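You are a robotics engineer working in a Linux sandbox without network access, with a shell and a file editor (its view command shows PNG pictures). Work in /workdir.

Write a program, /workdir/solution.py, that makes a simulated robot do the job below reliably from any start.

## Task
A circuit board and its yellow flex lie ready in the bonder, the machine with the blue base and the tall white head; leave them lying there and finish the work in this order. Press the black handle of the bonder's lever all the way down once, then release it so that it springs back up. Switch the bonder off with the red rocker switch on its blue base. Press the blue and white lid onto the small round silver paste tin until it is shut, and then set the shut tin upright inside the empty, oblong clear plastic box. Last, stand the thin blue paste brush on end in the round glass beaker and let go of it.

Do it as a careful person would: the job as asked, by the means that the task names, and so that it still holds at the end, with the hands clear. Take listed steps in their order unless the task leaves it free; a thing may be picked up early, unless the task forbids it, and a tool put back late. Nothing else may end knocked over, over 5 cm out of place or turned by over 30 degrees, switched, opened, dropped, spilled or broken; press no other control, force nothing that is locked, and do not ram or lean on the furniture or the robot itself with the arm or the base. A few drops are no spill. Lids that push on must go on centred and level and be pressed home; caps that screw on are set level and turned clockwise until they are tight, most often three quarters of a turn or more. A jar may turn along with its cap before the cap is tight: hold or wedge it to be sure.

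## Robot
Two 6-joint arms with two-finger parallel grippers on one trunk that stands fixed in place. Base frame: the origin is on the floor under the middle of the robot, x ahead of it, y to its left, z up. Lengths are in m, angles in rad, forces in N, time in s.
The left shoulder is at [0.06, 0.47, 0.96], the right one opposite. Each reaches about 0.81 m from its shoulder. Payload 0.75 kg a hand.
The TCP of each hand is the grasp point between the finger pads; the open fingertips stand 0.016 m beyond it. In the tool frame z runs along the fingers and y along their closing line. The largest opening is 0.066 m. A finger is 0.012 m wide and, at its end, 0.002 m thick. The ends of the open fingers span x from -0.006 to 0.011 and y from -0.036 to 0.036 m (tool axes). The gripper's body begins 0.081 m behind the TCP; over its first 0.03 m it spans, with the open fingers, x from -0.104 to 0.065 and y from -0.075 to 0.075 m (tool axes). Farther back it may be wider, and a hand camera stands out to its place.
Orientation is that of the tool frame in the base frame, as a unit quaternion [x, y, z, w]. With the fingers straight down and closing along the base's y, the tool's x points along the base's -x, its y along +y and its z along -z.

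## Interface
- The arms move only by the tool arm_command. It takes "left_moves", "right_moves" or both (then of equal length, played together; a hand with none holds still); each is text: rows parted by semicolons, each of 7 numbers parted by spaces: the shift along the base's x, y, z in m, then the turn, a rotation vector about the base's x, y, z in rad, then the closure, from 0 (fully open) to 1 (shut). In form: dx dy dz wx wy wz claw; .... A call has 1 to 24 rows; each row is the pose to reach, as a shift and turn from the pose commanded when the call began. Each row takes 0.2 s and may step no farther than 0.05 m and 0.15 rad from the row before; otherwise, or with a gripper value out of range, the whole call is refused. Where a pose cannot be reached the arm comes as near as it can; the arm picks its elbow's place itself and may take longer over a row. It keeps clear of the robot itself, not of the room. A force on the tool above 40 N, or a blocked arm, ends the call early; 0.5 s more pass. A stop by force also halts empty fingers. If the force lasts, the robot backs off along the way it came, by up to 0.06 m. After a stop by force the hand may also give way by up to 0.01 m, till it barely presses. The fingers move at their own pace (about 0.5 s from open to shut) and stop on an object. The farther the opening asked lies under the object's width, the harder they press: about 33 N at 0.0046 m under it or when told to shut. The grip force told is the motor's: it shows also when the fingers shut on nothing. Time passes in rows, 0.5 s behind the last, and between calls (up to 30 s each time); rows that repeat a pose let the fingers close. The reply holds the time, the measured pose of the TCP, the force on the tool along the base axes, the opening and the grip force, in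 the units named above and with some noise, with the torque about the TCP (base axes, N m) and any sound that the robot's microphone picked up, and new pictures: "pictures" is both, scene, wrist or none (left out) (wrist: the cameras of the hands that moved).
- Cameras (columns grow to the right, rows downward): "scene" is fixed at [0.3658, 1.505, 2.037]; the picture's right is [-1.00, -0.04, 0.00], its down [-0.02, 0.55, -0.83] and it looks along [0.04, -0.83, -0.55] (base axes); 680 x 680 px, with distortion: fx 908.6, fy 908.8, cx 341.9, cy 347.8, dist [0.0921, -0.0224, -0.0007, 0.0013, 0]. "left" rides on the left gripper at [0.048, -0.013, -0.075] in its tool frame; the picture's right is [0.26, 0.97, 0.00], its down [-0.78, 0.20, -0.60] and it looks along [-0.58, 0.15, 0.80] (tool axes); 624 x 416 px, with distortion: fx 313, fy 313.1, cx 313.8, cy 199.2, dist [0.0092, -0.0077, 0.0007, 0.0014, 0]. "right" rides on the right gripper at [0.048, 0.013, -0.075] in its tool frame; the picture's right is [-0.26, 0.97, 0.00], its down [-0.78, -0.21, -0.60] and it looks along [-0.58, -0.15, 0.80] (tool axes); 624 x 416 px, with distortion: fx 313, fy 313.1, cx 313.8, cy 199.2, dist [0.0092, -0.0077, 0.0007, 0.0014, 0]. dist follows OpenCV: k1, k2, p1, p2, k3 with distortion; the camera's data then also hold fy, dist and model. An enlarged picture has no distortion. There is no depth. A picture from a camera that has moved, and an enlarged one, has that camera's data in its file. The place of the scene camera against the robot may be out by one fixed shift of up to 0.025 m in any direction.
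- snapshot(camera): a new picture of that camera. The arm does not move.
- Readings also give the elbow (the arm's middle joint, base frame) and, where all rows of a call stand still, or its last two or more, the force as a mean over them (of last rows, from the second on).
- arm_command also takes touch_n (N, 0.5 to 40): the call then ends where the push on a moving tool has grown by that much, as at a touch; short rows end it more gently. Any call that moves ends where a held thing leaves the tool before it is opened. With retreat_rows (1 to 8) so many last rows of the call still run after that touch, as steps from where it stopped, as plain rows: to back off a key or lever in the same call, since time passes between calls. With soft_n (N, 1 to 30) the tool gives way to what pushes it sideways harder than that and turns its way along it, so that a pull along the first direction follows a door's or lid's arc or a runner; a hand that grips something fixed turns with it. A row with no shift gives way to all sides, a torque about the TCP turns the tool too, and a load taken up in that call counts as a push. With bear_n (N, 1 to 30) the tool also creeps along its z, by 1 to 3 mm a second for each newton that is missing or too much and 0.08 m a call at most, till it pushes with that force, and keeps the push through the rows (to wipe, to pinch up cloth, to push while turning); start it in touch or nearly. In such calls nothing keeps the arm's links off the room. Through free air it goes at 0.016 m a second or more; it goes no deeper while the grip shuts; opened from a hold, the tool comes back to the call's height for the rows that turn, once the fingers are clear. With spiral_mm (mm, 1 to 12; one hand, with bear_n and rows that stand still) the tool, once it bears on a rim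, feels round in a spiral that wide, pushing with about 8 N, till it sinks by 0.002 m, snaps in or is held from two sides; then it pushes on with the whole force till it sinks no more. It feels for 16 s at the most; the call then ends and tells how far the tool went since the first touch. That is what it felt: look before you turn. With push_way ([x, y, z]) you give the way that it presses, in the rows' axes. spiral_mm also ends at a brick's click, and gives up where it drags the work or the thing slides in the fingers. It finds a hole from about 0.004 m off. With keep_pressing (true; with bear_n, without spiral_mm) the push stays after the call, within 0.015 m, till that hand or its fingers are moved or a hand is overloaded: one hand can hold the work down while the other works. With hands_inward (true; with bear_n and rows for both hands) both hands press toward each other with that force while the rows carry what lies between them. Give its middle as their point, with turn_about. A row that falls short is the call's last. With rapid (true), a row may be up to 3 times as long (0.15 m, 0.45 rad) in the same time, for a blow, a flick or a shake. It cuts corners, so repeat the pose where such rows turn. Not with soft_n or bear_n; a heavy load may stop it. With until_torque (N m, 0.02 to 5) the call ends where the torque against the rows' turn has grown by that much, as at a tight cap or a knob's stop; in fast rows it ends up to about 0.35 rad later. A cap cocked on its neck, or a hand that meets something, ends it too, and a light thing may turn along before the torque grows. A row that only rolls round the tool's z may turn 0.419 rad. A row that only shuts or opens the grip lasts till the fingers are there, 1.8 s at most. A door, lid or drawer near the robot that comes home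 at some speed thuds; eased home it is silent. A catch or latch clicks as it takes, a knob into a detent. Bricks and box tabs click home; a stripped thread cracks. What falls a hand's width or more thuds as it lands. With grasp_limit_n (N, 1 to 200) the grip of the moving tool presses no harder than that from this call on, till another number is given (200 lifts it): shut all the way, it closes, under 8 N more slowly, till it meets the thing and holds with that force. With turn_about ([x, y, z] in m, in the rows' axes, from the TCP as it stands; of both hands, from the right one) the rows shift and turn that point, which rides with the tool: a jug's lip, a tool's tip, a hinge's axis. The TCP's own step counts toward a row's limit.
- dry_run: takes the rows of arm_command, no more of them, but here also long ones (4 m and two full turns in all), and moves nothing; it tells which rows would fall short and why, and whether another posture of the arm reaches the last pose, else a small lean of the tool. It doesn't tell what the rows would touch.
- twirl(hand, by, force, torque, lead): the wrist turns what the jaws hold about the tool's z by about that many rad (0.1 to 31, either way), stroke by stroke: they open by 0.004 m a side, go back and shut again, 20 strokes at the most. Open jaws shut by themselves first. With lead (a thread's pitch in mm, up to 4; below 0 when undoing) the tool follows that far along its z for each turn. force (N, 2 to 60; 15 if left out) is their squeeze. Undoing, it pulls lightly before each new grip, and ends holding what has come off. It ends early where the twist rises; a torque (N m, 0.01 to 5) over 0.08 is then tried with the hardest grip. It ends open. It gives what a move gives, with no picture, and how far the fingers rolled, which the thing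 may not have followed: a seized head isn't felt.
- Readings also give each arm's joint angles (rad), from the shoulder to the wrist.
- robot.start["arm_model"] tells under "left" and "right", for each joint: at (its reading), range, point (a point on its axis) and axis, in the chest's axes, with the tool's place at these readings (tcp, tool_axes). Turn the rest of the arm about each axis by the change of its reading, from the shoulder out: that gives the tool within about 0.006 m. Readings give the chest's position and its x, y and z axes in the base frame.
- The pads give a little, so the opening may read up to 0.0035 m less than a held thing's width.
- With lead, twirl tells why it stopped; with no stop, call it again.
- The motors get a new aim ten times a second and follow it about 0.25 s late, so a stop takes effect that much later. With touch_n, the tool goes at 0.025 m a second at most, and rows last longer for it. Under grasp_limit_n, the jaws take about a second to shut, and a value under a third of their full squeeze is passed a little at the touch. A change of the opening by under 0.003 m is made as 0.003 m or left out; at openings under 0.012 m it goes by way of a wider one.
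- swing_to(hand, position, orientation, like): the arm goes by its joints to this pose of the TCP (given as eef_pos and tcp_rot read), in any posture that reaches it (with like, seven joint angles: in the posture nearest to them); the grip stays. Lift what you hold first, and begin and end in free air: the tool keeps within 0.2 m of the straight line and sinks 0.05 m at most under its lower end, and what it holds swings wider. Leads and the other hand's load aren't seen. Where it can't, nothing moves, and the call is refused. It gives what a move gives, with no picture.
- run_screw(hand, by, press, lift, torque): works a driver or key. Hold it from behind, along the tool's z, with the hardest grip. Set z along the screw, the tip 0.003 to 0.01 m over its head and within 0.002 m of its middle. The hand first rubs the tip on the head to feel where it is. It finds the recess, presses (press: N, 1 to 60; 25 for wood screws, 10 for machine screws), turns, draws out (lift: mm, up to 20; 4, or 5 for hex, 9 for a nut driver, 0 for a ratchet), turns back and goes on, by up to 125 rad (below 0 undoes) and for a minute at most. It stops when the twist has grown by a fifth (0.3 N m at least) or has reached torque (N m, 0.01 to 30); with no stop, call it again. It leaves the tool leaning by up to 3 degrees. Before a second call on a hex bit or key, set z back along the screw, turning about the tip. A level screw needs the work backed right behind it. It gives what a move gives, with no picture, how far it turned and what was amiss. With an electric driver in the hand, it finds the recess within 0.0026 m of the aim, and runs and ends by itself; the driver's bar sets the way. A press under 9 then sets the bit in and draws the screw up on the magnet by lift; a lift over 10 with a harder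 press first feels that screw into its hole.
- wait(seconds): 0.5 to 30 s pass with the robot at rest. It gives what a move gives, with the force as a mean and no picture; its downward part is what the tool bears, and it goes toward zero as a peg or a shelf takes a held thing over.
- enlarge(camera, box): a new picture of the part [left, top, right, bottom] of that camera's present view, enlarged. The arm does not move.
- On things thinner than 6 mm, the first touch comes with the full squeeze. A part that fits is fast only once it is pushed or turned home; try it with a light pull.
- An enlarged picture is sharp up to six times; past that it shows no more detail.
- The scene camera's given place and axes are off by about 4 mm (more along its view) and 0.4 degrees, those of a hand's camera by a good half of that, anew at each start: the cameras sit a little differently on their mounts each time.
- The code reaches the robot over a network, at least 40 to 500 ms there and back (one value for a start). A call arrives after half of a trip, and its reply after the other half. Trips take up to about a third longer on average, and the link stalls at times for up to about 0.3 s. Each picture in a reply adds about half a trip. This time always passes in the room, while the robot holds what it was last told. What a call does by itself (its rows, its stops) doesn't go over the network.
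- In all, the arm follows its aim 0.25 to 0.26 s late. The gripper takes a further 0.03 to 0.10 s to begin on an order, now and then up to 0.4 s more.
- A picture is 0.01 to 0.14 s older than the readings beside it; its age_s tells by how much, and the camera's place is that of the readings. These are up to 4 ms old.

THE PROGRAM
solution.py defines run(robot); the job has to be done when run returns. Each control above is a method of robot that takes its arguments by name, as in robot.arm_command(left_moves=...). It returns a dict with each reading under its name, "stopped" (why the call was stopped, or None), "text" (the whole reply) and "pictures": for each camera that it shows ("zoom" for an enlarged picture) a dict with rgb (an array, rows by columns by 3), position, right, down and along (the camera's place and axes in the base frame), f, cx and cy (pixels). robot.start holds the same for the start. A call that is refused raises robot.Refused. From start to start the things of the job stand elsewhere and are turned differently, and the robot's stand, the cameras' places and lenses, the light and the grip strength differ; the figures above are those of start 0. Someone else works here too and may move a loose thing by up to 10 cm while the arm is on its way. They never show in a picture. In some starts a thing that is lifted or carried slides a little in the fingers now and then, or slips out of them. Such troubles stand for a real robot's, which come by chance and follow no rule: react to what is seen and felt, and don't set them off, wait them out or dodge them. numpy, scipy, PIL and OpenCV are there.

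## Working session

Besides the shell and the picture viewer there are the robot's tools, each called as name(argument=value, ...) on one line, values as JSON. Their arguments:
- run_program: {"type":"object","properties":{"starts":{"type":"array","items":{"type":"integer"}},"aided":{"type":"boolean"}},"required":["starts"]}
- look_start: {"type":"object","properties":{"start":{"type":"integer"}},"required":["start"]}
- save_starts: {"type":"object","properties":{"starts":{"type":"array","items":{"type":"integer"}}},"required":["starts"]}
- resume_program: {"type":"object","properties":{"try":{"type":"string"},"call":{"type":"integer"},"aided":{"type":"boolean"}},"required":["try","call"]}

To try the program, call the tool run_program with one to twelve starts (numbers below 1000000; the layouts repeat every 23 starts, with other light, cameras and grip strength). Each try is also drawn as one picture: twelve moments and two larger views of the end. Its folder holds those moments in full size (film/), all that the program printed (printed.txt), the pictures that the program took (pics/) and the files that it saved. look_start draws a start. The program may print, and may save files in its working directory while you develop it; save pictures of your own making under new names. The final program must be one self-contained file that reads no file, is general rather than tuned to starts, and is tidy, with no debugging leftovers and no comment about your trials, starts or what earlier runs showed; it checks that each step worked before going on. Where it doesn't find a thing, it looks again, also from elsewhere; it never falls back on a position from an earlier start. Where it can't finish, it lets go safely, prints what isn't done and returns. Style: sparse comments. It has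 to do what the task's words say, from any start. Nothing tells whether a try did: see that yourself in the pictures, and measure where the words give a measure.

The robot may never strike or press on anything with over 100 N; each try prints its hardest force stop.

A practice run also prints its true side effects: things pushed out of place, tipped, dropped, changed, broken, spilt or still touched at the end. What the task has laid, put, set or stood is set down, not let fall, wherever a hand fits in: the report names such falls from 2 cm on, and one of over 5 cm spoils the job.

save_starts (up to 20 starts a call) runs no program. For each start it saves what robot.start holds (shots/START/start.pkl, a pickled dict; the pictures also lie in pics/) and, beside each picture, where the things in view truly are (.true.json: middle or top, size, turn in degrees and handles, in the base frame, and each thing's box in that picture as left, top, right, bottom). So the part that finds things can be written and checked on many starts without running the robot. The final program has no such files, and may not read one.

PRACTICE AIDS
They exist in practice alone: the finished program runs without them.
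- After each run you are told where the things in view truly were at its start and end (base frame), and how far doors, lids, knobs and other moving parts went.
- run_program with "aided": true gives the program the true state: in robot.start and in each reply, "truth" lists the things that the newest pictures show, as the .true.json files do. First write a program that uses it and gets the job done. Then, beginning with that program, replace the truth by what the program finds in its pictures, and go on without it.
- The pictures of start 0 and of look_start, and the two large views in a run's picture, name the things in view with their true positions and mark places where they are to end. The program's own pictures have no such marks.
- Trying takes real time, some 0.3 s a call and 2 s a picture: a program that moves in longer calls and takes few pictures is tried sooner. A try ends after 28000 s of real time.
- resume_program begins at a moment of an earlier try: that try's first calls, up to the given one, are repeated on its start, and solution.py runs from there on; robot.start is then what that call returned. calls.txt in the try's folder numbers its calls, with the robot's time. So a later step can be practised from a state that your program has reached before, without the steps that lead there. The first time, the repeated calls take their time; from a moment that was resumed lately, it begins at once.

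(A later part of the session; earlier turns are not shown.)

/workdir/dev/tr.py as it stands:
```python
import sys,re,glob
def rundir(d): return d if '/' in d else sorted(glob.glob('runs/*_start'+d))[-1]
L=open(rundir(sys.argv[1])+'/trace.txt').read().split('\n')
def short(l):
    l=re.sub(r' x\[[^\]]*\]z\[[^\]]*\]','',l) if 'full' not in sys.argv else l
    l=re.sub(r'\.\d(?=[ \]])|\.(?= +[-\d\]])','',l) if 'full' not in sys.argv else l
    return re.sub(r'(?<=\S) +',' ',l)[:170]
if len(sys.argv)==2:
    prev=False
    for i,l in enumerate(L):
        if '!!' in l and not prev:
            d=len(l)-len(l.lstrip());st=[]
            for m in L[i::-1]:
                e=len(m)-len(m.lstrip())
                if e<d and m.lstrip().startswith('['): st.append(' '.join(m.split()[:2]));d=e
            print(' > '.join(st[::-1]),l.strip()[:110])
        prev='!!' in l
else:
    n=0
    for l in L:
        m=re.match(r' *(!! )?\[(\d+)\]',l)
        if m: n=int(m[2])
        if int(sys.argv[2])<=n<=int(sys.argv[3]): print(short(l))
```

```bash
cd /workdir && cat parts/60_robot.py
```

```text
# ---------------------------------------------------------------- looking about, picking up, setting down

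# Shift, yaw and lean of the left hand's calibration poses, from its home; the right's are mirrored.
TOUR = [(0.0, -0.1, -0.08, 0.0, 0.0), (0.02, 0.0, -0.12, 0.1, 0.2), (-0.05, -0.07, -0.02, -0.5, 0.1),
        (0.02, 0.06, -0.05, 0.0, -0.1), (0.02, -0.12, -0.1, 0.5, 0.0), (0.01, -0.2, -0.11, -0.2, 0.1),
        (0.02, -0.3, -0.12, -0.1, 0.0), (0.03, -0.38, -0.12, -0.4, 0.25)]
LEANS, YAWS = np.arange(6) * 0.15, np.arange(-15, 16) * 0.2
PINCH_AT = {"lid": [0.0005 * Z], "tin": [0.004 * Z], "shut tin": [0.005 * Z],
            "brush": np.outer([0.022, 0.045, 0.068, -0.015, -0.055], X)}
WIDTH = {"lid": 2 * LID_RADIUS, "tin": 0.05, "shut tin": 2 * LID_RADIUS, "brush": 2 * BRUSH_RADIUS}
HOVER, OVER_ALL, DRIFT = 0.035, BEAKER_HEIGHT + 0.035, 0.025
LIFT = {"lid": 0.03, "tin": 0.03, "shut tin": 0.07, "brush": OVER_ALL}
Plan = collections.namedtuple("Plan", "rating merit hand hold way")


def pinches(name):
    """Tool poses in a thing's frame that pinch it with the ends of the fingers, each with its merit."""
    for lean in LEANS:
        tip = PAD * (1 + min(lean / 0.45, 1)) + FINGERTIP * Z
        for point, yaw in itertools.product(PINCH_AT[name], (0.0, np.pi) if name == "brush" else (0.0,)):
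            merit = 1.5 * np.cos(lean) - 12 * norm(point - PINCH_AT[name][0])
            yield merit, (point - attitude(yaw, lean) @ tip, attitude(yaw, lean))


def gape(name):
    return min(round(WIDTH[name] + 0.025, 2), OPEN)


def tool_pose(hold, place, frame):
    return place + frame @ hold[0], frame @ hold[1]


def descents(place, yaws=YAWS, height=HOVER):
    """Ways, as poses of a thing from first to last, on which it comes straight down to a place."""
    return [[(place + height * Z, rot(Z * yaw)), (place, rot(Z * yaw))] for yaw in yaws]


def lying(name, place, yaw):
    return descents(place, [yaw] if name == "brush" else YAWS)


class Worker:
    """The robot's skills at this bench."""

    def __init__(self, robot):
        self.robot = robot
        self.left, self.right = self.hands = Hand(robot, "left"), Hand(robot, "right")
        self.left.other, self.right.other = self.right, self.left
        self.room = Room(self.hands)
        self.scene_shift = np.zeros(3)
        self.missed, self.setbacks = {}, 0

    @property
    def holder(self):
        return next((hand for hand in self.hands if hand.held), None)

    def scene(self):
        picture = self.robot.snapshot(camera="scene")["pictures"]["scene"]
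        return View(picture, picture["position"] + self.scene_shift, camera_axes(picture))

    def park(self, hand):
        if not hand.parked:
            self.room.travel(hand, hand.home + hand.offsets)

    def go(self, hand, q):
        if q is None:
            raise Trouble(f"a pose is out of the {hand.side} arm's reach")
        self.park(hand.other)
        try:
            self.room.travel(hand, q)
        except Trouble:
            # Drawing back from the full stretch, the joints' friction alone can read as a stopping force.
            if hand.q[2] > min(q[2], ELBOW_OFFSET + 0.6):
                raise
            self.check_hold(hand)
            self.room.travel(hand, q)
        self.check_hold(hand)

    def calibrate(self, hand):
        """Calibrate an arm on a short tour, and give the views that it had."""
        pictures, angles = [self.robot.start["pictures"][hand.side]], [hand.home]
        home, mirror = hand.told.pose(hand.home)[0], 1 if hand is self.left else -1
        for x, y, z, yaw, lean in TOUR:
            hand.line(home + [x, y * mirror, z], attitude(yaw * mirror, lean), 0.03)
            pictures.append(hand.snapshot())
            angles.append(hand.angles)
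        hand.calibrate_lens(pictures)
        hand.calibrate_joints(pictures, np.array(angles))
        return list(map(hand.view, pictures, angles))

    def get_bearings(self):
        room, scene = self.room, self.scene()
        views = self.calibrate(self.right)
        self.right.line(*self.right.arm.pose(self.right.home + self.right.offsets)[:2], 0.03)
        views += self.calibrate(self.left)
        for least_blue in (0.5, 0.35, 0.2):
            room.switch = locate_switch(views, least_blue)
            if room.switch is not None:
                break
        else:
            raise Trouble("the bonder's switch is not to be seen")
        room.yaw = bonder_yaw(views[len(TOUR) + 1:], room.switch)
        for spot in switch_spots(scene)[:1]:
            self.scene_shift = np.clip(room.switch - scene.on_plane(spot, room.switch), -0.05, 0.05)
        room.chart(views)

    def find_missing(self):
        for name in self.room.loose:
            if name not in (*self.room.things, self.left.held, self.right.held):
                self.find(name)

    def guesses(self, name):
        room = self.room
        yield from filter(None, [room.things.get(name) or room.lost.get(name)])
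        yield from candidates(self.scene(), name, room)
        for y in np.arange(0, FIELD[0, 1], -0.15):
            yield room.on_bonder([-0.14, y, -SWITCH_HEIGHT]), room.yaw

    def find(self, name):
        """Go and see where a loose thing is now; a new place has to be seen twice."""
        first, second = np.roll((0.24, 0.34), self.setbacks)
        for guess in self.guesses(name):
            found = self.sighting(name, guess, first) or self.sighting(name, guess, second)
            if found and norm(found[0] - guess[0]) > 0.02:
                guess, found = found, self.sighting(name, found, 0.2)
            if found and norm(found[0] - guess[0]) <= 0.02:
                self.room.lost.pop(name, None)
                return found
            self.room.things.pop(name, None)
        raise Trouble(f"the {name} is not to be found")

    def sighting(self, name, guess, distance):
        room, (place, yaw) = self.room, guess
        hand = min(self.hands, key=lambda h: norm(place - h.arm.shoulder) + 0.6 * norm(place - h.p))
        points = outline_of(name, place, yaw)
        around = 1.6 * points - 0.6 * points.mean(axis=0) if name in room.things else place + circle(STRAY)
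        try:
            self.go(hand, room.viewpoint(hand, np.vstack([points, around]), distance, above=OVER_ALL))
            if hand.opening < 0.02 and not hand.held:
                hand.grip(OPEN)
            return self.inspect(hand, name) if name in room.survey(hand.look(), name) else None
        except Trouble:
            return None

    def examine(self, hand, name, in_view, guess=None):
        """Measure a thing closely where it is believed to be. Gives None if it is not there."""
        place, yaw = guess or self.room.things[name]
        return measure(hand.look(outline_of(name, place, yaw)), name, place, yaw, in_view, NUDGES)

    def inspect(self, hand, name, in_view=0.3):
        found = self.examine(hand, name, in_view)
        if not found:
            raise Trouble(f"the {name} is not where it was")
        self.room.things[name] = found
        return found

    def best_way(self, hand, name, hold, ways):
        """The rating of the best of the ways for a thing in that hold, and that way."""
        tin = self.room.things.get("tin")
        on_tin = tin is not None and norm((tin[0] - ways[0][-1][0])[:2]) < LID_RADIUS
        shapes = self.room.obstacles(hand, [name, "other arm"] + ["tin"] * int(on_tin))
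        present = hand.axes

        def rating(way):
            poses = [tool_pose(hold, *pose) for pose in way]
            p, axes = poses[-1]
            value = self.room.rate(hand, poses[::-1] + [(p - 0.04 * axes[:, 2], axes)], shapes, gape(name))
            return value + 0.3 * (value > 0 and bool(hand.held) and norm(rotvec(axes @ present.T)) < 0.09)

        return max(((rating(way), way) for way in ways), key=lambda rated: rated[0])

    def workable(self, name, ways, among=None):
        """The plans with which a hand can go one of the ways, the best first."""
        if among is None:
            among = [Plan(np.inf, merit, hand, hold, None) for hand in self.hands for merit, hold in pinches(name)]
        rated = [(plan, *self.best_way(plan.hand, name, plan.hold, ways)) for plan in among]
        plans = [plan._replace(rating=min(plan.rating, rating), way=way) for plan, rating, way in rated if rating > 0]
        return sorted(plans, key=lambda plan: -plan.rating - plan.merit)

    def fetch(self, name, goal):
        """Pick a thing up in a hold that suits the goal, if need be after laying it somewhere handier."""
        self.find_missing()
        if self.holder:
            return self.holder
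        for _ in range(3):
            start = lying(name, *self.find(name))
            finishers = self.workable(name, goal())
            for plan in self.workable(name, start, finishers)[:1]:
                self.pick(plan.hand, name, plan.hold, plan.way)
                return plan.hand
            self.shift(name, lambda ways: self.workable(name, ways, finishers))
        raise Trouble(f"the {name} cannot be held as its goal needs")

    def free_places(self, name, near):
        """Ways down to free places on the bench, the nearest first."""
        room, body = self.room, body_of(name)
        shapes = room.obstacles(self.left, (name, "other arm", "stand"))
        grid = list(itertools.product((-0.18, -0.14, -0.1), np.arange(-0.85, 0, 0.04), [-SWITCH_HEIGHT]))
        for place in sorted(room.on_bonder(grid), key=lambda spot: norm(spot - near)):
            for yaw in room.yaw + np.array([-2.1, -1.6, -1.1, 1.1, 1.6, 2.1] if name == "brush" else [0]):
                points = place + body[:, :3] @ rot(Z * yaw).T
                if min((shape(points) - body[:, 3]).min() for shape in shapes) > 0.02:
                    yield lying(name, place, yaw)

    def shift(self, name, suits):
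        place, yaw = self.room.things[name]
        takers = self.workable(name, lying(name, place, yaw))
        for ways in self.free_places(name, place) if takers else ():
            for _, _, hand, hold, way in self.workable(name, ways, takers)[:1] if len(suits(ways)) > 1 else ():
                self.pick(hand, name, hold, self.best_way(hand, name, hold, lying(name, place, yaw))[1])
                self.carry(hand, way)
                self.set_down(hand, way[-1])
                return
        for other in sorted(self.room.things.keys() - {name}):
            self.find(other)
        raise Trouble(f"the {name} is out of reach")

    def pick(self, hand, name, hold, way):
        room, (place, frame) = self.room, way[-1]
        # A thing that was found again where a close look had missed it is only hard to see from close by.
        hard_to_see = norm(self.missed.pop(name, np.inf) - place) < 0.015

        def look_again(slack=DRIFT):
            seen = self.examine(hand, name, 0.2)
            if not (seen or hard_to_see):
                self.missed[name] = way[-1][0]
                raise Trouble(f"the {name} is not seen where it was")
            found, yaw = room.things[name] = seen or room.things[name]
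            turned = rot(Z * yaw) if name == "brush" else frame
            if norm(found - place) + BRUSH_END * norm((turned - frame) @ X) > slack:
                raise Trouble(f"the {name} has moved")
            return found, turned

        p, axes = tool_pose(hold, place, frame)
        hand.grip(gape(name))
        self.go(hand, room.posture(hand, p - 0.04 * axes[:, 2], axes))
        room.survey(hand.look())
        place, frame = look_again(2 * DRIFT)
        q = hand.solve(*tool_pose(hold, place, frame))
        if room.clearance(hand, q, room.obstacles(hand, (name, "tin")), gape(name), True) < -0.003:
            raise Trouble(f"something is too close to the {name}")
        p, axes = tool_pose(hold, place, frame)
        hand.settle(p + 0.025 * Z, axes, 0.003)
        place, frame = look_again()
        p, axes = tool_pose(hold, place, frame)
        if name == "brush":
            hand.settle(p + 0.016 * Z, axes, 0.002)
            hand.touch_down(p, axes)
            room.things[name] = place + Z * (hand.p - p), bearing(frame[:, 0])
        else:
            hand.settle(p + 0.004 * Z, axes, 0.0015)
            hand.line(tool_pose(hold, *look_again())[0] - 0.001 * Z, axes, free=False)
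        place = look_again()[0]
        hand.grip(0.0)
        place = place + hand.axes[:, 1] * ((hand.p - place) @ hand.axes[:, 1])
        hand.held, hand.hold = name, ((hand.p - place) @ frame, frame.T @ hand.axes)
        del room.things[name]
        self.lift(hand, LIFT[name])

    def lift(self, hand, height):
        """Raise the load straight up by that much, or as far as there is room."""
        self.check_hold(hand)
        p, axes, shapes = hand.p, hand.axes, self.room.obstacles(hand)
        for rise in np.linspace(height, 0.03, 5):
            q = self.room.posture(hand, p + rise * Z, axes, bend=0.5)
            if q is not None and self.room.clearance(hand, q, shapes, round(hand.opening, 2)) > 0.015:
                break
        hand.line(p + rise * Z, axes)
        self.check_hold(hand)

    def check_hold(self, hand):
        name = hand.held
        if name and not WIDTH[name] - 0.006 < hand.opening < WIDTH[name] + 0.004:
            self.forget_load(hand)
            raise Trouble(f"the {name} is not in the fingers")

    def forget_load(self, hand):
        place, frame = hand.held_pose
        self.room.things[hand.held] = np.r_[place[:2], self.room.height], bearing(frame[:, 0])
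        hand.held = None

    def remeasure(self, hand):
        """See how a round thing lies in the fingers now."""
        place, frame = hand.held_pose
        view = hand.look(place + (1.4 * OUTLINE[hand.held] + HEIGHT[hand.held] * Z) @ frame.T, at_load=True)
        guesses = [(place + 0.007 * hand.axes @ shift, rot(tilt * hand.axes[:, 1]) @ frame)
                   for tilt in (0, 0.25, -0.25, 0.5, -0.5) for shift in (0 * Z, Z, -Z, X, -X)]
        fit = best_fit((fit_rim(view, hand.held, *guess, 0.15) for guess in guesses), 0.5)
        if not fit:
            raise Trouble(f"the {hand.held} has shifted in the fingers")
        hand.hold = (hand.p - fit.place) @ fit.axes, fit.axes.T @ hand.axes

    def way_to(self, hand, goal):
        rating, way = self.best_way(hand, hand.held, hand.hold, goal())
        if rating < 0:
            raise Trouble(f"the {hand.held} cannot be brought to its place in this hold")
        return way

    def look_past_load(self, hand, name, goal):
        """Look for a thing about its last place without setting the load down."""
        room, place = self.room, self.room.things[name][0]
        over = hand.solve(*tool_pose(hand.hold, *self.way_to(hand, goal)[0]), False)
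        for side in (0, 0.08, -0.08):
            self.go(hand, room.viewpoint(hand, place + side * Y + circle(0.1), 0.22, toward=over))
            if name in room.survey(hand.look()):
                return
        room.lose(name)

    def beside_tin(self, hand, way):
        """A posture that shows the whole tin past the load, if possible turned as it will be over the tin."""
        over = hand.solve(*tool_pose(hand.hold, *way[0]), False)
        rim = self.room.things["tin"][0] + TIN_HEIGHT * Z + circle(1.25 * TIN_RADIUS)
        viewpoint = functools.partial(self.room.viewpoint, hand, rim, 0.125, toward=over, facing=(0.5 * Z,))
        try:
            return viewpoint(leans=())
        except Trouble:
            return viewpoint(leans=(norm(rotvec(turn_onto(-Z, hand.hold[1][:, 2]))),))

    def bring(self, hand, name, goal):
        """Carry the load to just over its place on or in the named thing, and see that that is there."""
        room, gets_hidden = self.room, name == "tin"
        for slack in (0.005, 0.01, DRIFT, DRIFT) if gets_hidden else (DRIFT,) * 4:
            if gets_hidden:
                self.go(hand, self.beside_tin(hand, self.way_to(hand, goal)))
            if not gets_hidden or self.still_there(hand, name, 0.6, DRIFT):
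                self.carry(hand, self.way_to(hand, goal))
                measured = room.things[name]
                if hand.sight().shows((outline_of(name, *measured) - hand.p) @ hand.axes).mean() < 0.22:
                    self.lift(hand, 0.03)
                if self.still_there(hand, name, 0.15, slack):
                    if gets_hidden and abs(room.things[name][0][2] - measured[0][2]) > 0.003:
                        room.things[name] = measured
                    return self.way_to(hand, goal)
            if name not in room.survey(hand.look()):
                self.look_past_load(hand, name, goal)
        raise Trouble(f"the {name} does not keep its place")

    def still_there(self, hand, name, in_view, slack):
        place = self.room.things[name][0]
        try:
            return norm(self.inspect(hand, name, in_view)[0] - place) < slack
        except Trouble:
            return False

    def carry(self, hand, way):
        self.go(hand, hand.solve(*tool_pose(hand.hold, *way[0]), False))

    def set_down(self, hand, pose, back=0.04):
        p, axes = tool_pose(hand.hold, *pose)
        hand.settle(p + 0.014 * Z, axes, 0.002)
        self.check_hold(hand)
        hand.touch_down(p, axes)
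        if hand.p[2] > p[2] + 0.025:
            raise Trouble(f"something is in the way of the {hand.held}")
        self.let_go(hand, back)

    def let_go(self, hand, back=0.04):
        name, p, axes = hand.held, hand.p, hand.axes
        self.forget_load(hand)
        hand.grip(gape(name))
        hand.line(p - back * axes[:, 2], axes)
```

```bash
cd /workdir && cat parts/70_job.py
```

```text
# ---------------------------------------------------------------- the job

BRUSH_LEAN = 0.4


class Job(Worker):
    def __init__(self, robot):
        super().__init__(robot)
        self.lever_pressed = False
        self.marks_when_on = None
        self.tin_carried = self.tin_under_way = self.brush_carried = False

    def nearest(self, point):
        return min(self.hands, key=lambda hand: norm(point - hand.arm.shoulder))

    def see_handle(self, hand, toward):
        room, rest = self.room, self.room.on_bonder(HANDLE)
        points = room.on_bonder(HANDLE + list(itertools.product([0], (-0.06, 0, 0.06), (-0.02, 0.02))))
        for distance in (0.18, 0.24, 0.14):
            self.go(hand, room.viewpoint(hand, points, distance, (0.6, 0.9, 1.2), toward, facing=()))
            handle = fit_handle(hand.look(), rest, room.yaw)
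            if handle is not None:
                return handle
        raise Trouble("the lever's handle is not seen in its raised place")

    def work_lever(self):
        room = self.room
        handle, sideways = room.on_bonder(HANDLE), heading(room.yaw + np.pi / 2)
        hand, lever = self.nearest(handle), handle - room.on_bonder(PIVOT)
        shapes, underside = room.obstacles(hand, ("handle", "other arm")), np.array([0.016, 0, -0.018])

        def pose(angle, axes):
            """The shut fingers lie across the top of the handle."""
            top = handle - lever + rot(-sideways * angle) @ lever + HANDLE_RADIUS * Z
            return top - 0.01 * sideways - axes @ underside, axes

        def posture(angle):
            return hand.solve(*pose(angle, axes), False)

        stroke = np.linspace(-0.03, LEVER_TRAVEL, 9)
        axes = max((attitude(room.yaw + turn, np.pi / 2 - 0.2) for turn in np.arange(-3, 5) * 0.1),
                   key=lambda a: room.rate(hand, [pose(angle, a) for angle in stroke], shapes, 0.0))
        top, bottom = pose(0, axes)[0], pose(LEVER_TRAVEL, axes)[0]
        before = hand.solve(top + 0.02 * Z - 0.07 * axes[:, 2], axes, False)
        hand.grip(0.0)
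        if not self.lever_pressed:
            handle = self.see_handle(hand, before)
            self.go(hand, before)
            above = pose(0, axes)[0] + 0.012 * Z
            hand.settle(above, axes, 0.003)
            try:
                hand.follow([posture(angle) for angle in np.arange(0, 0.85, 0.04)], free=False)
                ramp = zip(np.linspace(0.85, LEVER_TRAVEL, 20), np.linspace(1, 10, 20))
                hand.push([(posture(angle), force) for angle, force in ramp], underside)
                for force in (14, 18, 22, 26):
                    height = hand.p[2]
                    hand.push([(posture(LEVER_TRAVEL), force)] * 3, underside)
                    if force > 14 and abs(hand.p[2] - height) < 0.001 and height < bottom[2] + 0.01:
                        self.lever_pressed = True
                        break
                hand.push([(posture(LEVER_TRAVEL), force) for force in (12, 8, 4, 0)], underside)
            finally:
                way_up = [angle for angle in np.arange(LEVER_TRAVEL, 0, -0.04) if pose(angle, axes)[0][2] > hand.p[2]]
                hand.follow([*map(posture, way_up), hand.solve(above, axes, False), before], free=False)
        if not self.lever_pressed:
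            raise Trouble("the lever did not come to its stop")
        self.see_handle(hand, before)

    def switch_off(self):
        room, hand = self.room, self.nearest(self.room.switch)
        face, tip = room.switch + 0.003 * Z, PAD + FINGERTIP * Z
        shapes = room.obstacles(hand, ("base", "other arm"))
        options = [attitude(room.yaw + turn, lean) for turn in (0, -0.3, 0.3) for lean in (0.15, 0.3, 0.45)]
        axes = max(options, key=lambda a: -3 * a[2, 2] + room.rate(
            hand, [(face - a @ (tip + back * Z), a) for back in (0, 0.04)], shapes))
        over = face - axes @ (tip + 0.04 * Z)

        def read_marks():
            for back in (0, 0.02, 0.04):
                hand.settle(over - back * axes[:, 2], axes, 0.003)
                hand.grip(OPEN)
                marks = switch_marks(hand.look(face + circle(0.025)), face)
                if marks:
                    return marks[0], marks[1] - marks[0]
            raise Trouble("the marks on the switch are not to be seen")

        self.go(hand, room.posture(hand, over, axes))
        off, toward_on = read_marks()
        self.marks_when_on = self.marks_when_on or norm(toward_on)
        for inward in (0.001, -0.002, 0.004):
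            p = off + inward * unit(toward_on) - axes @ tip
            hand.grip(0.0)
            hand.settle(p + 0.012 * Z, axes, 0.0015)
            hand.heard = ""
            hand.line(p - 0.004 * Z, axes, 0.004, free=False)
            hand.push([(hand.q, force) for force in (2, 4, 6, 8, 8, 8, 4, 0)], tip)
            hand.line(p + 0.015 * Z, axes, free=False)
            off, toward_on = read_marks()
            if "click" in hand.heard or norm(toward_on) > 1.1 * self.marks_when_on:
                return
        raise Trouble("the switch did not go over")

    def shut_tin(self):
        room = self.room
        hand = self.fetch("lid", self.onto_tin)
        for hardest in (20, 25, 25):
            self.remeasure(hand)
            seat, frame = self.bring(hand, "tin", self.onto_tin)[-1]
            self.line_up(hand, seat + 0.011 * Z, frame, 0.0008)
            if self.press_home(hand, seat, frame, hardest):
                hand.relax()
                self.let_go(hand)
                del room.things["lid"]
                room.things["shut tin"] = room.things.pop("tin")
                room.loose = ["shut tin", "box", "brush", "beaker"]
                return
            hand.line(hand.p + 0.03 * Z, hand.axes, free=False)
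            self.check_hold(hand)
        raise Trouble("the lid does not go home")

    def line_up(self, hand, place, frame, within):
        for _ in range(4):
            self.check_hold(hand)
            self.remeasure(hand)
            if norm((hand.held_pose[0] - place) * [1, 1, 0.3]) < within:
                return
            hand.settle(*tool_pose(hand.hold, place, frame), 0.8 * within)

    def press_home(self, hand, seat, frame, hardest):
        hand.heard = ""
        for _ in range(3):
            hand.line(*tool_pose(hand.hold, seat + 0.005 * Z, frame), 0.004, free=False)
            miss = hand.held_pose[0] - seat
            if norm(miss[:2]) < 0.001 or miss[2] < 0.004:
                break
        q, middle = hand.q, (LID_HEIGHT * Z - hand.hold[0]) @ hand.hold[1]
        for force in range(5, hardest + 1, 5):
            if not hand.push([(q, force - 2.5), (q, force), (q, force)], middle):
                break
            if "snap" in hand.heard:
                force = 16
                hand.push([(q, force)] * 3, middle)
                break
        self.check_hold(hand)
        self.remeasure(hand)
        place, axes = hand.held_pose
        hand.push([(q, share * force) for share in (0.5, 0.25, 0.1)], middle)
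        return "snap" in hand.heard or abs(place[2] - seat[2]) < 0.002 and norm(axes[:2, 2]) < 0.06

    def tin_in_box(self):
        (box, yaw), (tin, _) = self.room.things["box"], self.room.things["shut tin"]
        return np.all(np.abs((tin - box) @ rot(Z * yaw)) < np.r_[BOX_HALF - 0.015, 0.02])

    def box_tin(self):
        room = self.room
        if "lid" in room.loose:
            self.shut_tin()
        if self.tin_carried and not self.holder:
            self.find("box")
            self.find("shut tin")
            if self.tin_in_box() and not self.tin_under_way:
                return
        self.tin_carried, self.tin_under_way = True, False
        hand = self.fetch("shut tin", self.into_box)
        self.tin_under_way = True
        self.remeasure(hand)
        left_behind = measure(hand.look(), "tin", np.r_[hand.held_pose[0][:2], room.height], 0.0, 0.25)
        if left_behind:
            room.things["tin"] = left_behind
            room.loose[:1] = "lid", "tin"
            hand.held, hand.hold = "lid", (hand.hold[0] - (SHUT_HEIGHT - LID_HEIGHT) * Z, hand.hold[1])
            raise Trouble("the lid has come off")
        over, floor = self.bring(hand, "box", self.into_box)
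        self.line_up(hand, *over, 0.002)
        self.set_down(hand, floor, 0.085)
        self.tin_under_way = False
        self.inspect(hand, "shut tin")
        self.inspect(hand, "box")
        if not self.tin_in_box():
            raise Trouble("the tin is not in the box")

    def beaker_seen_by(self, watcher):
        """The beaker's place as that hand sees it, since the two arms' calibrations differ; or None."""
        foot = self.room.things["beaker"][0]
        found = self.examine(watcher, "beaker", 0.5)
        for guess in () if found else candidates(watcher.look(), "beaker", self.room):
            if norm(guess[0] - foot) < 0.06:
                found = found or self.examine(watcher, "beaker", 0.5, guess)
        return found if found and norm(found[0] - foot) < 0.04 else None

    def side_views(self, watcher, frame):
        """Views of what is over the beaker, across the brush's plane, each lined up on the beaker's rim."""
        room = self.room
        foot = room.things["beaker"][0]
        rim = foot + BEAKER_HEIGHT * Z
        points = np.vstack([foot + circle(0.05, 20), outline_of("beaker", foot)[::2],
                            np.linspace(foot, foot + 0.29 * unit(Z + frame[:, 0]), 60)])
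        seen = False
        for distance, slope in ((None, 0), (0.36, 0.5), (0.44, 0.7), (0.3, 0.3)):
            if distance:
                watcher.grip(OPEN)
                room.travel(watcher, room.viewpoint(watcher, points, distance, (0.1, 0.3, 0.5, 0.7, 0.9),
                                                    above=OVER_ALL, facing=(slope * Z, 0.65 * frame[:, 1])))
            beaker = not watcher.parked and self.beaker_seen_by(watcher)
            if beaker:
                view, seen = watcher.look(points), True
                view.position += rim - view.on_plane(view.pixels(beaker[0] + BEAKER_HEIGHT * Z), rim, frame[:, 1])
                yield view
        if not seen:
            room.lose("beaker")

    def watch_brush(self, hand):
        """See with the other hand's camera that the beaker is there, and how the brush lies in the fingers."""
        self.check_hold(hand)
        place, frame = hand.held_pose
        pinch = hand.p + hand.axes @ (PAD + 0.01 * Z)
        for view in self.side_views(hand.other, frame):
            fit = fit_brush(view, place + BRUSH_RADIUS * frame[:, 2], frame[:, 0], frame[:, 1], 0.5)
            if fit and norm(np.cross(fit.place - pinch, fit.axes)) < 0.025:
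                frame = turn_onto(frame[:, 0], fit.axes) @ frame
                hand.hold = (hand.p - fit.place) @ frame + BRUSH_RADIUS * Z, frame.T @ hand.axes
                return
        raise Trouble("the brush and the beaker are not seen together")

    def brush_stands(self, view):
        """Whether the view shows the brush leaning on the beaker's rim from inside."""
        floor = self.room.things["beaker"][0] + BEAKER_FLOOR * Z
        for side in circle(1, 24):
            axis = unit(Z + 0.6 * side)
            middle = floor - (BEAKER_RADIUS - 0.008) * side + BRUSH_END * axis
            fit = fit_brush(view, middle, axis, unit(np.cross(axis, np.cross(axis, middle - view.position))))
            if fit and fit.in_view > 0.6 and norm(fit.place - middle) < 0.015:
                return True
        return False

    def stand_brush(self):
        room = self.room
        foot = self.find("beaker")[0]
        if self.brush_carried and not self.holder:
            last_place = room.things.get("brush", (foot, 0.0))
            room.things["brush"], room.standing = (foot, 0.0), True
            hand = self.nearest(foot)
            self.go(hand, room.viewpoint(hand, np.vstack([foot + circle(0.03), foot + 0.2 * Z + circle(0.09)]), 0.36,
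                                         above=OVER_ALL, facing=(0.4 * Z,)))
            room.standing = self.brush_stands(hand.look())
            if room.standing:
                return
            room.things["brush"] = last_place
        hand = self.fetch("brush", self.into_beaker)
        self.carry(hand, self.way_to(hand, self.into_beaker))
        self.brush_carried = True
        for _ in range(4):
            self.watch_brush(hand)
            over, bottom = self.way_to(hand, self.into_beaker)
            if norm(hand.held_pose[0] - over[0]) > 0.03 or norm(rotvec(hand.held_pose[1] @ over[1].T)) > 0.25:
                self.carry(hand, [over])
                continue
            hand.settle(*tool_pose(hand.hold, *over), 0.003)
            hand.line(*tool_pose(hand.hold, *bottom), 0.008, free=False)
            self.watch_brush(hand)
            place, frame = hand.held_pose
            end = place + frame @ [-BRUSH_END, 0, BRUSH_RADIUS] - room.things["beaker"][0]
            if norm(end[:2]) < BEAKER_RADIUS and end[2] < BEAKER_FLOOR + 0.02:
                hand.line(hand.p - max(end[2] - BEAKER_FLOOR, 0.001) * Z, hand.axes, free=False)
                self.let_go(hand, 0.06)
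                room.things["brush"], room.standing = room.things["beaker"], True
                if any(map(self.brush_stands, self.side_views(hand.other, frame))):
                    return
                raise Trouble("the brush did not stay in the beaker")
            hand.line(*tool_pose(hand.hold, *over))
        raise Trouble("the brush does not go into the beaker")

    def onto_tin(self):
        return descents(self.room.things["tin"][0] + (SHUT_HEIGHT - LID_HEIGHT) * Z)

    def into_box(self):
        place, yaw = self.room.things["box"]
        yaws = [yaw + side * np.pi / 2 + turn for side in (-1, 1) for turn in (-0.2, 0, 0.2)]
        return descents(place + BOX_FLOOR * Z, yaws, BOX_HEIGHT + 0.015)

    def into_beaker(self):
        """The brush goes in bristles up, and ends all but leaning on the rim."""
        place, ways = self.room.things["beaker"][0], []
        back = BEAKER_RADIUS - 0.016 - (BEAKER_HEIGHT - BEAKER_FLOOR) * np.tan(BRUSH_LEAN)
        for yaw in np.copysign(np.arange(0.4, 1.5, 0.2), -place[1]):
            frame = rot(Z * yaw) @ rot(Y * (BRUSH_LEAN - np.pi / 2))
            ends = (place + (BEAKER_HEIGHT + 0.025) * Z - 0.005 * heading(yaw),
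                    place + BEAKER_FLOOR * Z + back * heading(yaw))
            ways.append([(end + frame @ [BRUSH_END, 0, -BRUSH_RADIUS], frame) for end in ends])
        return ways

    def recover(self):
        """Set down what is held, and lift the hands off the bench."""
        self.setbacks += 1
        for hand in self.hands if self.room.switch is not None else ():
            self.check_hold(hand)
            if hand.held:
                self.put_aside(hand)
            if hand.p[2] < self.room.height + 0.04:
                hand.grip(min(hand.opening + 0.02, OPEN))
                hand.line(hand.p - 0.04 * hand.axes[:, 2], hand.axes, free=False)

    def put_aside(self, hand):
        lowest = (hand.p + hand.load[:, :3] @ hand.axes.T)[:, 2].min()
        if self.room.clearance(hand, hand.q, self.room.obstacles(hand), round(hand.opening, 2)) < 0.01:
            self.lift(hand, max(self.room.height + LIFT[hand.held] - lowest, 0.03))
        for ways in self.free_places(hand.held, hand.p):
            rating, way = self.best_way(hand, hand.held, hand.hold, ways)
            if rating > 0:
                self.carry(hand, way)
                self.set_down(hand, way[-1])
                return
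        raise Trouble(f"there is no place to set the {hand.held} down")

    def withdraw(self, hand):
        if hand.held:
            hand.touch_down(hand.p, hand.axes, 50)
            self.let_go(hand)
        self.park(hand)


def attempt(robot, action, times, between=None):
    for _ in range(times):
        try:
            action()
            return True
        except (Trouble, robot.Refused, ArithmeticError, LookupError, TypeError, ValueError, cv2.error) as trouble:
            print(f"Trouble: {trouble}")
            if between:
                attempt(robot, between, 3)
    return False


def run(robot):
    job = Job(robot)
    steps = [("find the bonder", job.get_bearings), ("press and release the lever", job.work_lever),
             ("switch the bonder off", job.switch_off), ("shut the tin", job.shut_tin),
             ("set the tin in the box", job.box_tin), ("stand the brush in the beaker", job.stand_brush)]
    while steps and attempt(robot, steps[0][1], 7, job.recover):
        steps.pop(0)
    for hand in job.hands if job.room.switch is not None else ():
        attempt(robot, functools.partial(job.withdraw, hand), 3)
    print("Not done: " + "; ".join(label for label, _ in steps) if steps else "All steps are done.")
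```

```bash
cd /workdir && export PYTHONPATH=$PYTHONPATH:dev && python3 dev/tr.py 500030 80 160 | cut -c1-260 | head -120; ls runs/036_start500030/pics | sed -n 1,200p | grep png | tr '\n' ' '; grep -c press_home runs/036*/trace.txt; cat dev/see.py
```

```text
   [81] examine left lid 0.200
    -> ([403 61 849] -0.013)
   [83] lift left 0.030
    -> None held ([404 60 876]) hold [ 4 -0 19 ] 0.0545 click
   -> None held ([404 60 876]) hold [ 4 -0 19 ] 0.0545 click
  -> left
 [84] remeasure left
  -> None held ([404 59 879]) hold [ 4 -0 16] 0.0545 click
 [85] bring left tin .
  [85] beside_tin left (([367 168 889]) ([367 168 854]))
   -> q-0.72,-0.02,1.96,-0.02,1.16,2.09 held ([404 59 879]) hold [ 4 -0 16] 0.0545 click
  [85] travel left q-0.72,-0.02,1.96,-0.02,1.16,2.09
   -> None held ([319 253 939]) hold [ 4 -0 16] 0.0541 click
  [86] still_there left tin 0.600 0.025
   [86] inspect left tin 0.600
    [86] examine left tin 0.600
     -> ([364 170 849] -0.013) held ([319 253 939]) hold [ 4 -0 16] 0.0541 click
    -> ([364 170 849] -0.013) held ([319 253 939]) hold [ 4 -0 16] 0.0541 click
   -> True held ([319 253 939]) hold [ 4 -0 16] 0.0541 click
  [87] carry left (([364 170 893]) ([364 170 858]))
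   [87] travel left q-0.80,0.31,1.67,-0.02,1.13,2.01
    -> None held ([364 169 891]) hold [ 4 -0 16] 0.0541 click
   -> None held ([364 169 891]) hold [ 4 -0 16] 0.0541 click
  [88] lift left 0.030
   -> None held ([363 170 919]) hold [ 4 -0 16] 0.0541 click
  [89] still_there left tin 0.150 0.005
   [89] inspect left tin 0.150
    [89] examine left tin 0.150
     -> ([366 170 860] -0.013) held ([363 170 919]) hold [ 4 -0 16] 0.0541 click
    -> ([366 170 860] -0.013) held ([363 170 919]) hold [ 4 -0 16] 0.0541 click
   -> False held ([363 170 919]) hold [ 4 -0 16] 0.0541 click
  [91] survey .
   -> (brush)
  [91] look_past_load left tin .
   [91] travel left q-0.30,-0.29,2.08,0.00,1.35,1.29
    -> None held ([318 406 986]) hold [ 4 -0 16] 0.054 click
   [93] survey .
    -> (tin brush)
   -> None held ([318 406 986]) hold [ 4 -0 16] 0.054 click
  [93] beside_tin left (([368 164 889]) ([368 164 854]))
   -> q-0.98,0.55,1.13,0.03,1.48,-0.58 held ([318 406 986]) hold [ 4 -0 16] 0.054 click
  [93] travel left q-0.98,0.55,1.13,0.03,1.48,-0.58
   -> None held ([345 68 937]) hold [ 4 -0 16] 0.054 click
  [94] still_there left tin 0.600 0.025
   [94] inspect left tin 0.600
    [94] examine left tin 0.600
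     -> ([365 171 850] -0.013) held ([345 68 937]) hold [ 4 -0 16] 0.054 click
    -> ([365 171 850] -0.013) held ([345 68 937]) hold [ 4 -0 16] 0.054 click
   -> True held ([345 68 937]) hold [ 4 -0 16] 0.054 click
  [95] carry left (([365 171 895]) ([365 171 860]))
   [95] travel left q-0.81,0.36,1.59,0.04,1.21,-0.42
    -> None held ([367 172 891]) hold [ 4 -0 16] 0.054 click
   -> None held ([367 172 891]) hold [ 4 -0 16] 0.054 click
  [96] lift left 0.030
   -> None held ([364 173 918]) hold [ 4 -0 16] 0.054 click
  [97] still_there left tin 0.150 0.010
   [97] inspect left tin 0.150
    [97] examine left tin 0.150
     -> None held ([364 173 918]) hold [ 4 -0 16] 0.054 click
    !! [98] Trouble('the tin is not where it was')
   -> False held ([364 173 918]) hold [ 4 -0 16] 0.054 click
  [99] survey .
   -> ()
  [99] look_past_load left tin .
   [99] travel left q-1.37,0.07,1.72,0.00,1.35,-1.38
    -> None held ([132 113 979]) hold [ 4 -0 16] 0.054 click
   [101] survey .
    -> (tin)
   -> None held ([132 113 979]) hold [ 4 -0 16] 0.054 click
  [101] beside_tin left (([368 171 891]) ([368 171 856]))
   -> q-0.97,0.29,1.79,0.02,1.09,-0.98 held ([132 113 979]) hold [ 4 -0 16] 0.054 click
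  [101] travel left q-0.97,0.29,1.79,0.02,1.09,-0.98
   -> None held ([286 152 869]) hold [ 4 -0 16] 0.054 click
  [102] still_there left tin 0.600 0.025
   [102] inspect left tin 0.600
    [102] examine left tin 0.600
     -> ([365 171 850] -0.013) held ([286 152 869]) hold [ 4 -0 16] 0.054 click
    -> ([365 171 850] -0.013) held ([286 152 869]) hold [ 4 -0 16] 0.054 click
   -> True held ([286 152 869]) hold [ 4 -0 16] 0.054 click
  [103] carry left (([365 171 894]) ([365 171 859]))
   [103] travel left q-0.80,0.36,1.58,0.03,1.22,-0.81
    -> None held ([362 171 898 ]) hold [ 4 -0 16] 0.054 click
   -> None held ([362 171 898 ]) hold [ 4 -0 16] 0.054 click
  [104] lift left 0.030
   -> None held ([362 171 927]) hold [ 4 -0 16] 0.054 click
  [105] still_there left tin 0.150 0.025
   [105] inspect left tin 0.150
    [105] examine left tin 0.150
     -> None held ([362 171 927]) hold [ 4 -0 16] 0.054 click
    !! [106] Trouble('the tin is not where it was')
   -> False held ([362 171 927]) hold [ 4 -0 16] 0.054 click
  [107] survey .
   -> ()
  [107] look_past_load left tin .
   [107] travel left q-1.37,0.07,1.72,0.00,1.35,-1.38
    -> None held ([132 114 970]) hold [ 4 -0 16] 0.054 click
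   [109] survey .
    -> (tin)
   -> None held ([132 114 970]) hold [ 4 -0 16] 0.054 click
  [109] beside_tin left (([368 171 891]) ([368 171 856]))
   -> q-0.97,0.29,1.79,0.02,1.09,-0.98 held ([132 114 970]) hold [ 4 -0 16] 0.054 click
  [109] travel left q-0.97,0.29,1.79,0.02,1.09,-0.98
   -> None held ([287 153 866]) hold [ 4 -0 16] 0.054 click
  [110] still_there left tin 0.600 0.025
   [110] inspect left tin 0.600
    [110] examine left tin 0.600
     -> ([365 171 850] -0.013) held ([287 153 866]) hold [ 4 -0 16] 0.054 click
    -> ([365 171 850] -0.013) held ([287 153 866]) hold [ 4 -0 16] 0.054 click
   -> True held ([287 153 866]) hold [ 4 -0 16] 0.054 click
  [111] carry left (([365 171 894]) ([365 171 859]))
   [111] travel left q-0.80,0.36,1.58,0.03,1.22,-0.81
    -> None held ([367 166 898]) hold [ 4 -0 16] 0.054 click
   -> None held ([367 166 898]) hold [ 4 -0 16] 0.054 click
  [112] lift left 0.030
   -> None held ([366 167 927]) hold [ 4 -0 16] 0.054 click
  [113] still_there left tin 0.150 0.025
   [113] inspect left tin 0.150
    [113] examine left tin 0.150
     -> None held ([366 167 927]) hold [ 4 -0 16] 0.054 click
    !! [114] Trouble('the tin is not where it was')
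000_left.png 000_right.png 000_scene.png 001_scene.png 003_right.png 006_right.png 008_right.png 011_right.png 013_right.png 016_right.png 018_right.png 021_right.png 025_left.png 028_left.png 030_left.png 033_left.png 035_left.png 038_left.png 040_left.png 043_left.png 047_left.png 063_left.png 068_zoom.png 078_zoom.png 079_scene.png 083_left.png 084_zoom.png 086_left.png 087_zoom.png 090_left.png 091_zoom.png 094_left.png 095_zoom.png 098_zoom.png 100_zoom.png 102_zoom.png 105_zoom.png 108_zoom.png 111_zoom.png 113_left.png 115_left.png 118_zoom.png 121_zoom.png 122_left.png 124_left.png 127_zoom.png 130_zoom.png 131_left.png 134_left.png 136_zoom.png 139_zoom.png 140_left.png 143_left.png 155_left.png 156_zoom.png 160_left.png 161_zoom.png 163_zoom.png 165_zoom.png 167_zoom.png 170_zoom.png 173_zoom.png 176_zoom.png 177_zoom.png 184_zoom.png 193_zoom.png 200_left.png 201_zoom.png 204_left.png 205_zoom.png 207_zoom.png 210_zoom.png 212_zoom.png 215_zoom.png 216_left.png 219_zoom.png 220_zoom.png 225_zoom.png 235_zoom.png 236_zoom.png 239_right.png 240_zoom.png 242_right.png 243_zoom.png 247_right.png 248_zoom.png 250_zoom.png 258_zoom.png 266_zoom.png 267_zoom.png 270_zoom.png 272_zoom.png 276_zoom.png 277_zoom.png runs/036_start500029/trace.txt:1
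runs/036_start500030/trace.txt:1
runs/036_start500031/trace.txt:2
runs/036_start500032/trace.txt:1
runs/036_start500033/trace.txt:1
runs/036_start500034/trace.txt:1
runs/036_start500035/trace.txt:1
runs/036_start500036/trace.txt:1
runs/036_start500037/trace.txt:1
runs/036_start500038/trace.txt:1
runs/036_start500039/trace.txt:1
runs/036_start500042/trace.txt:1
import glob,time
exec(''.join(open(f).read() for f in sorted(glob.glob('parts/[0-9]*.py'))))
from util import *
def rundir(d): return d if '/' in d else sorted(glob.glob('runs/*_start'+d))[-1]
def views(d):
    L=log(rundir(d));out={};last=None
    for n,name,kw,r in L:
        if r['pictures']: last=r
        if name=='note' and 'view' in kw: out[n]=(last,kw)
    return out
def mk(e):
    last,kw=e;v=View(pic(last),kw['position'],kw['axes']);v.free=np.unpackbits(kw['free'])[:v.free.size].reshape(v.free.shape).astype(np.float32);return v
def state(d,e):
    kw=e[1];w=Job(Replay(rundir(d)));w.room.switch,w.room.yaw,w.room.things=kw['switch'],kw['yaw'],dict(kw['things'])
    for h,s in zip(w.hands,kw['hands']): vars(h).update(s);h.arm.shoulder=s['shoulder']
    return w
def draw(im,v,P,col):
    for p in np.clip(v.pixels(P),-999,9999): cv2.circle(im,(int(p[0]*16),int(p[1]*16)),20,col,-1,cv2.LINE_AA,4)
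def show(d,ns,cols=3,w=500):
    V=views(d);ims=[]
    for n in ns:
        if n not in V: continue
        v=mk(V[n]);im=v.rgb[...,::-1].astype(np.uint8).copy()
        cv2.drawContours(im,cv2.findContours((v.free<.5).astype(np.uint8),cv2.RETR_LIST,cv2.CHAIN_APPROX_NONE)[0],-1,(0,160,160),1)
        for k,(p,y) in V[n][1]['things'].items(): draw(im,v,outline_of(k,p,y)[::3],(0,0,255))
        cv2.putText(im,str(n),(5,22),0,.8,(0,255,0),2);ims.append(im)
    return ims
if __name__=='__main__':
    ims=[]
    for a in sys.argv[1:]:
        d,r=a.split(':');ims+=show(d,[n for x in r.split(',') for n in range(int(x.split('-')[0]),int(x.split('-')[-1])+1)])
    mont(ims,4 if len(ims)>6 else 3,w=400 if len(ims)>6 else 500)
```

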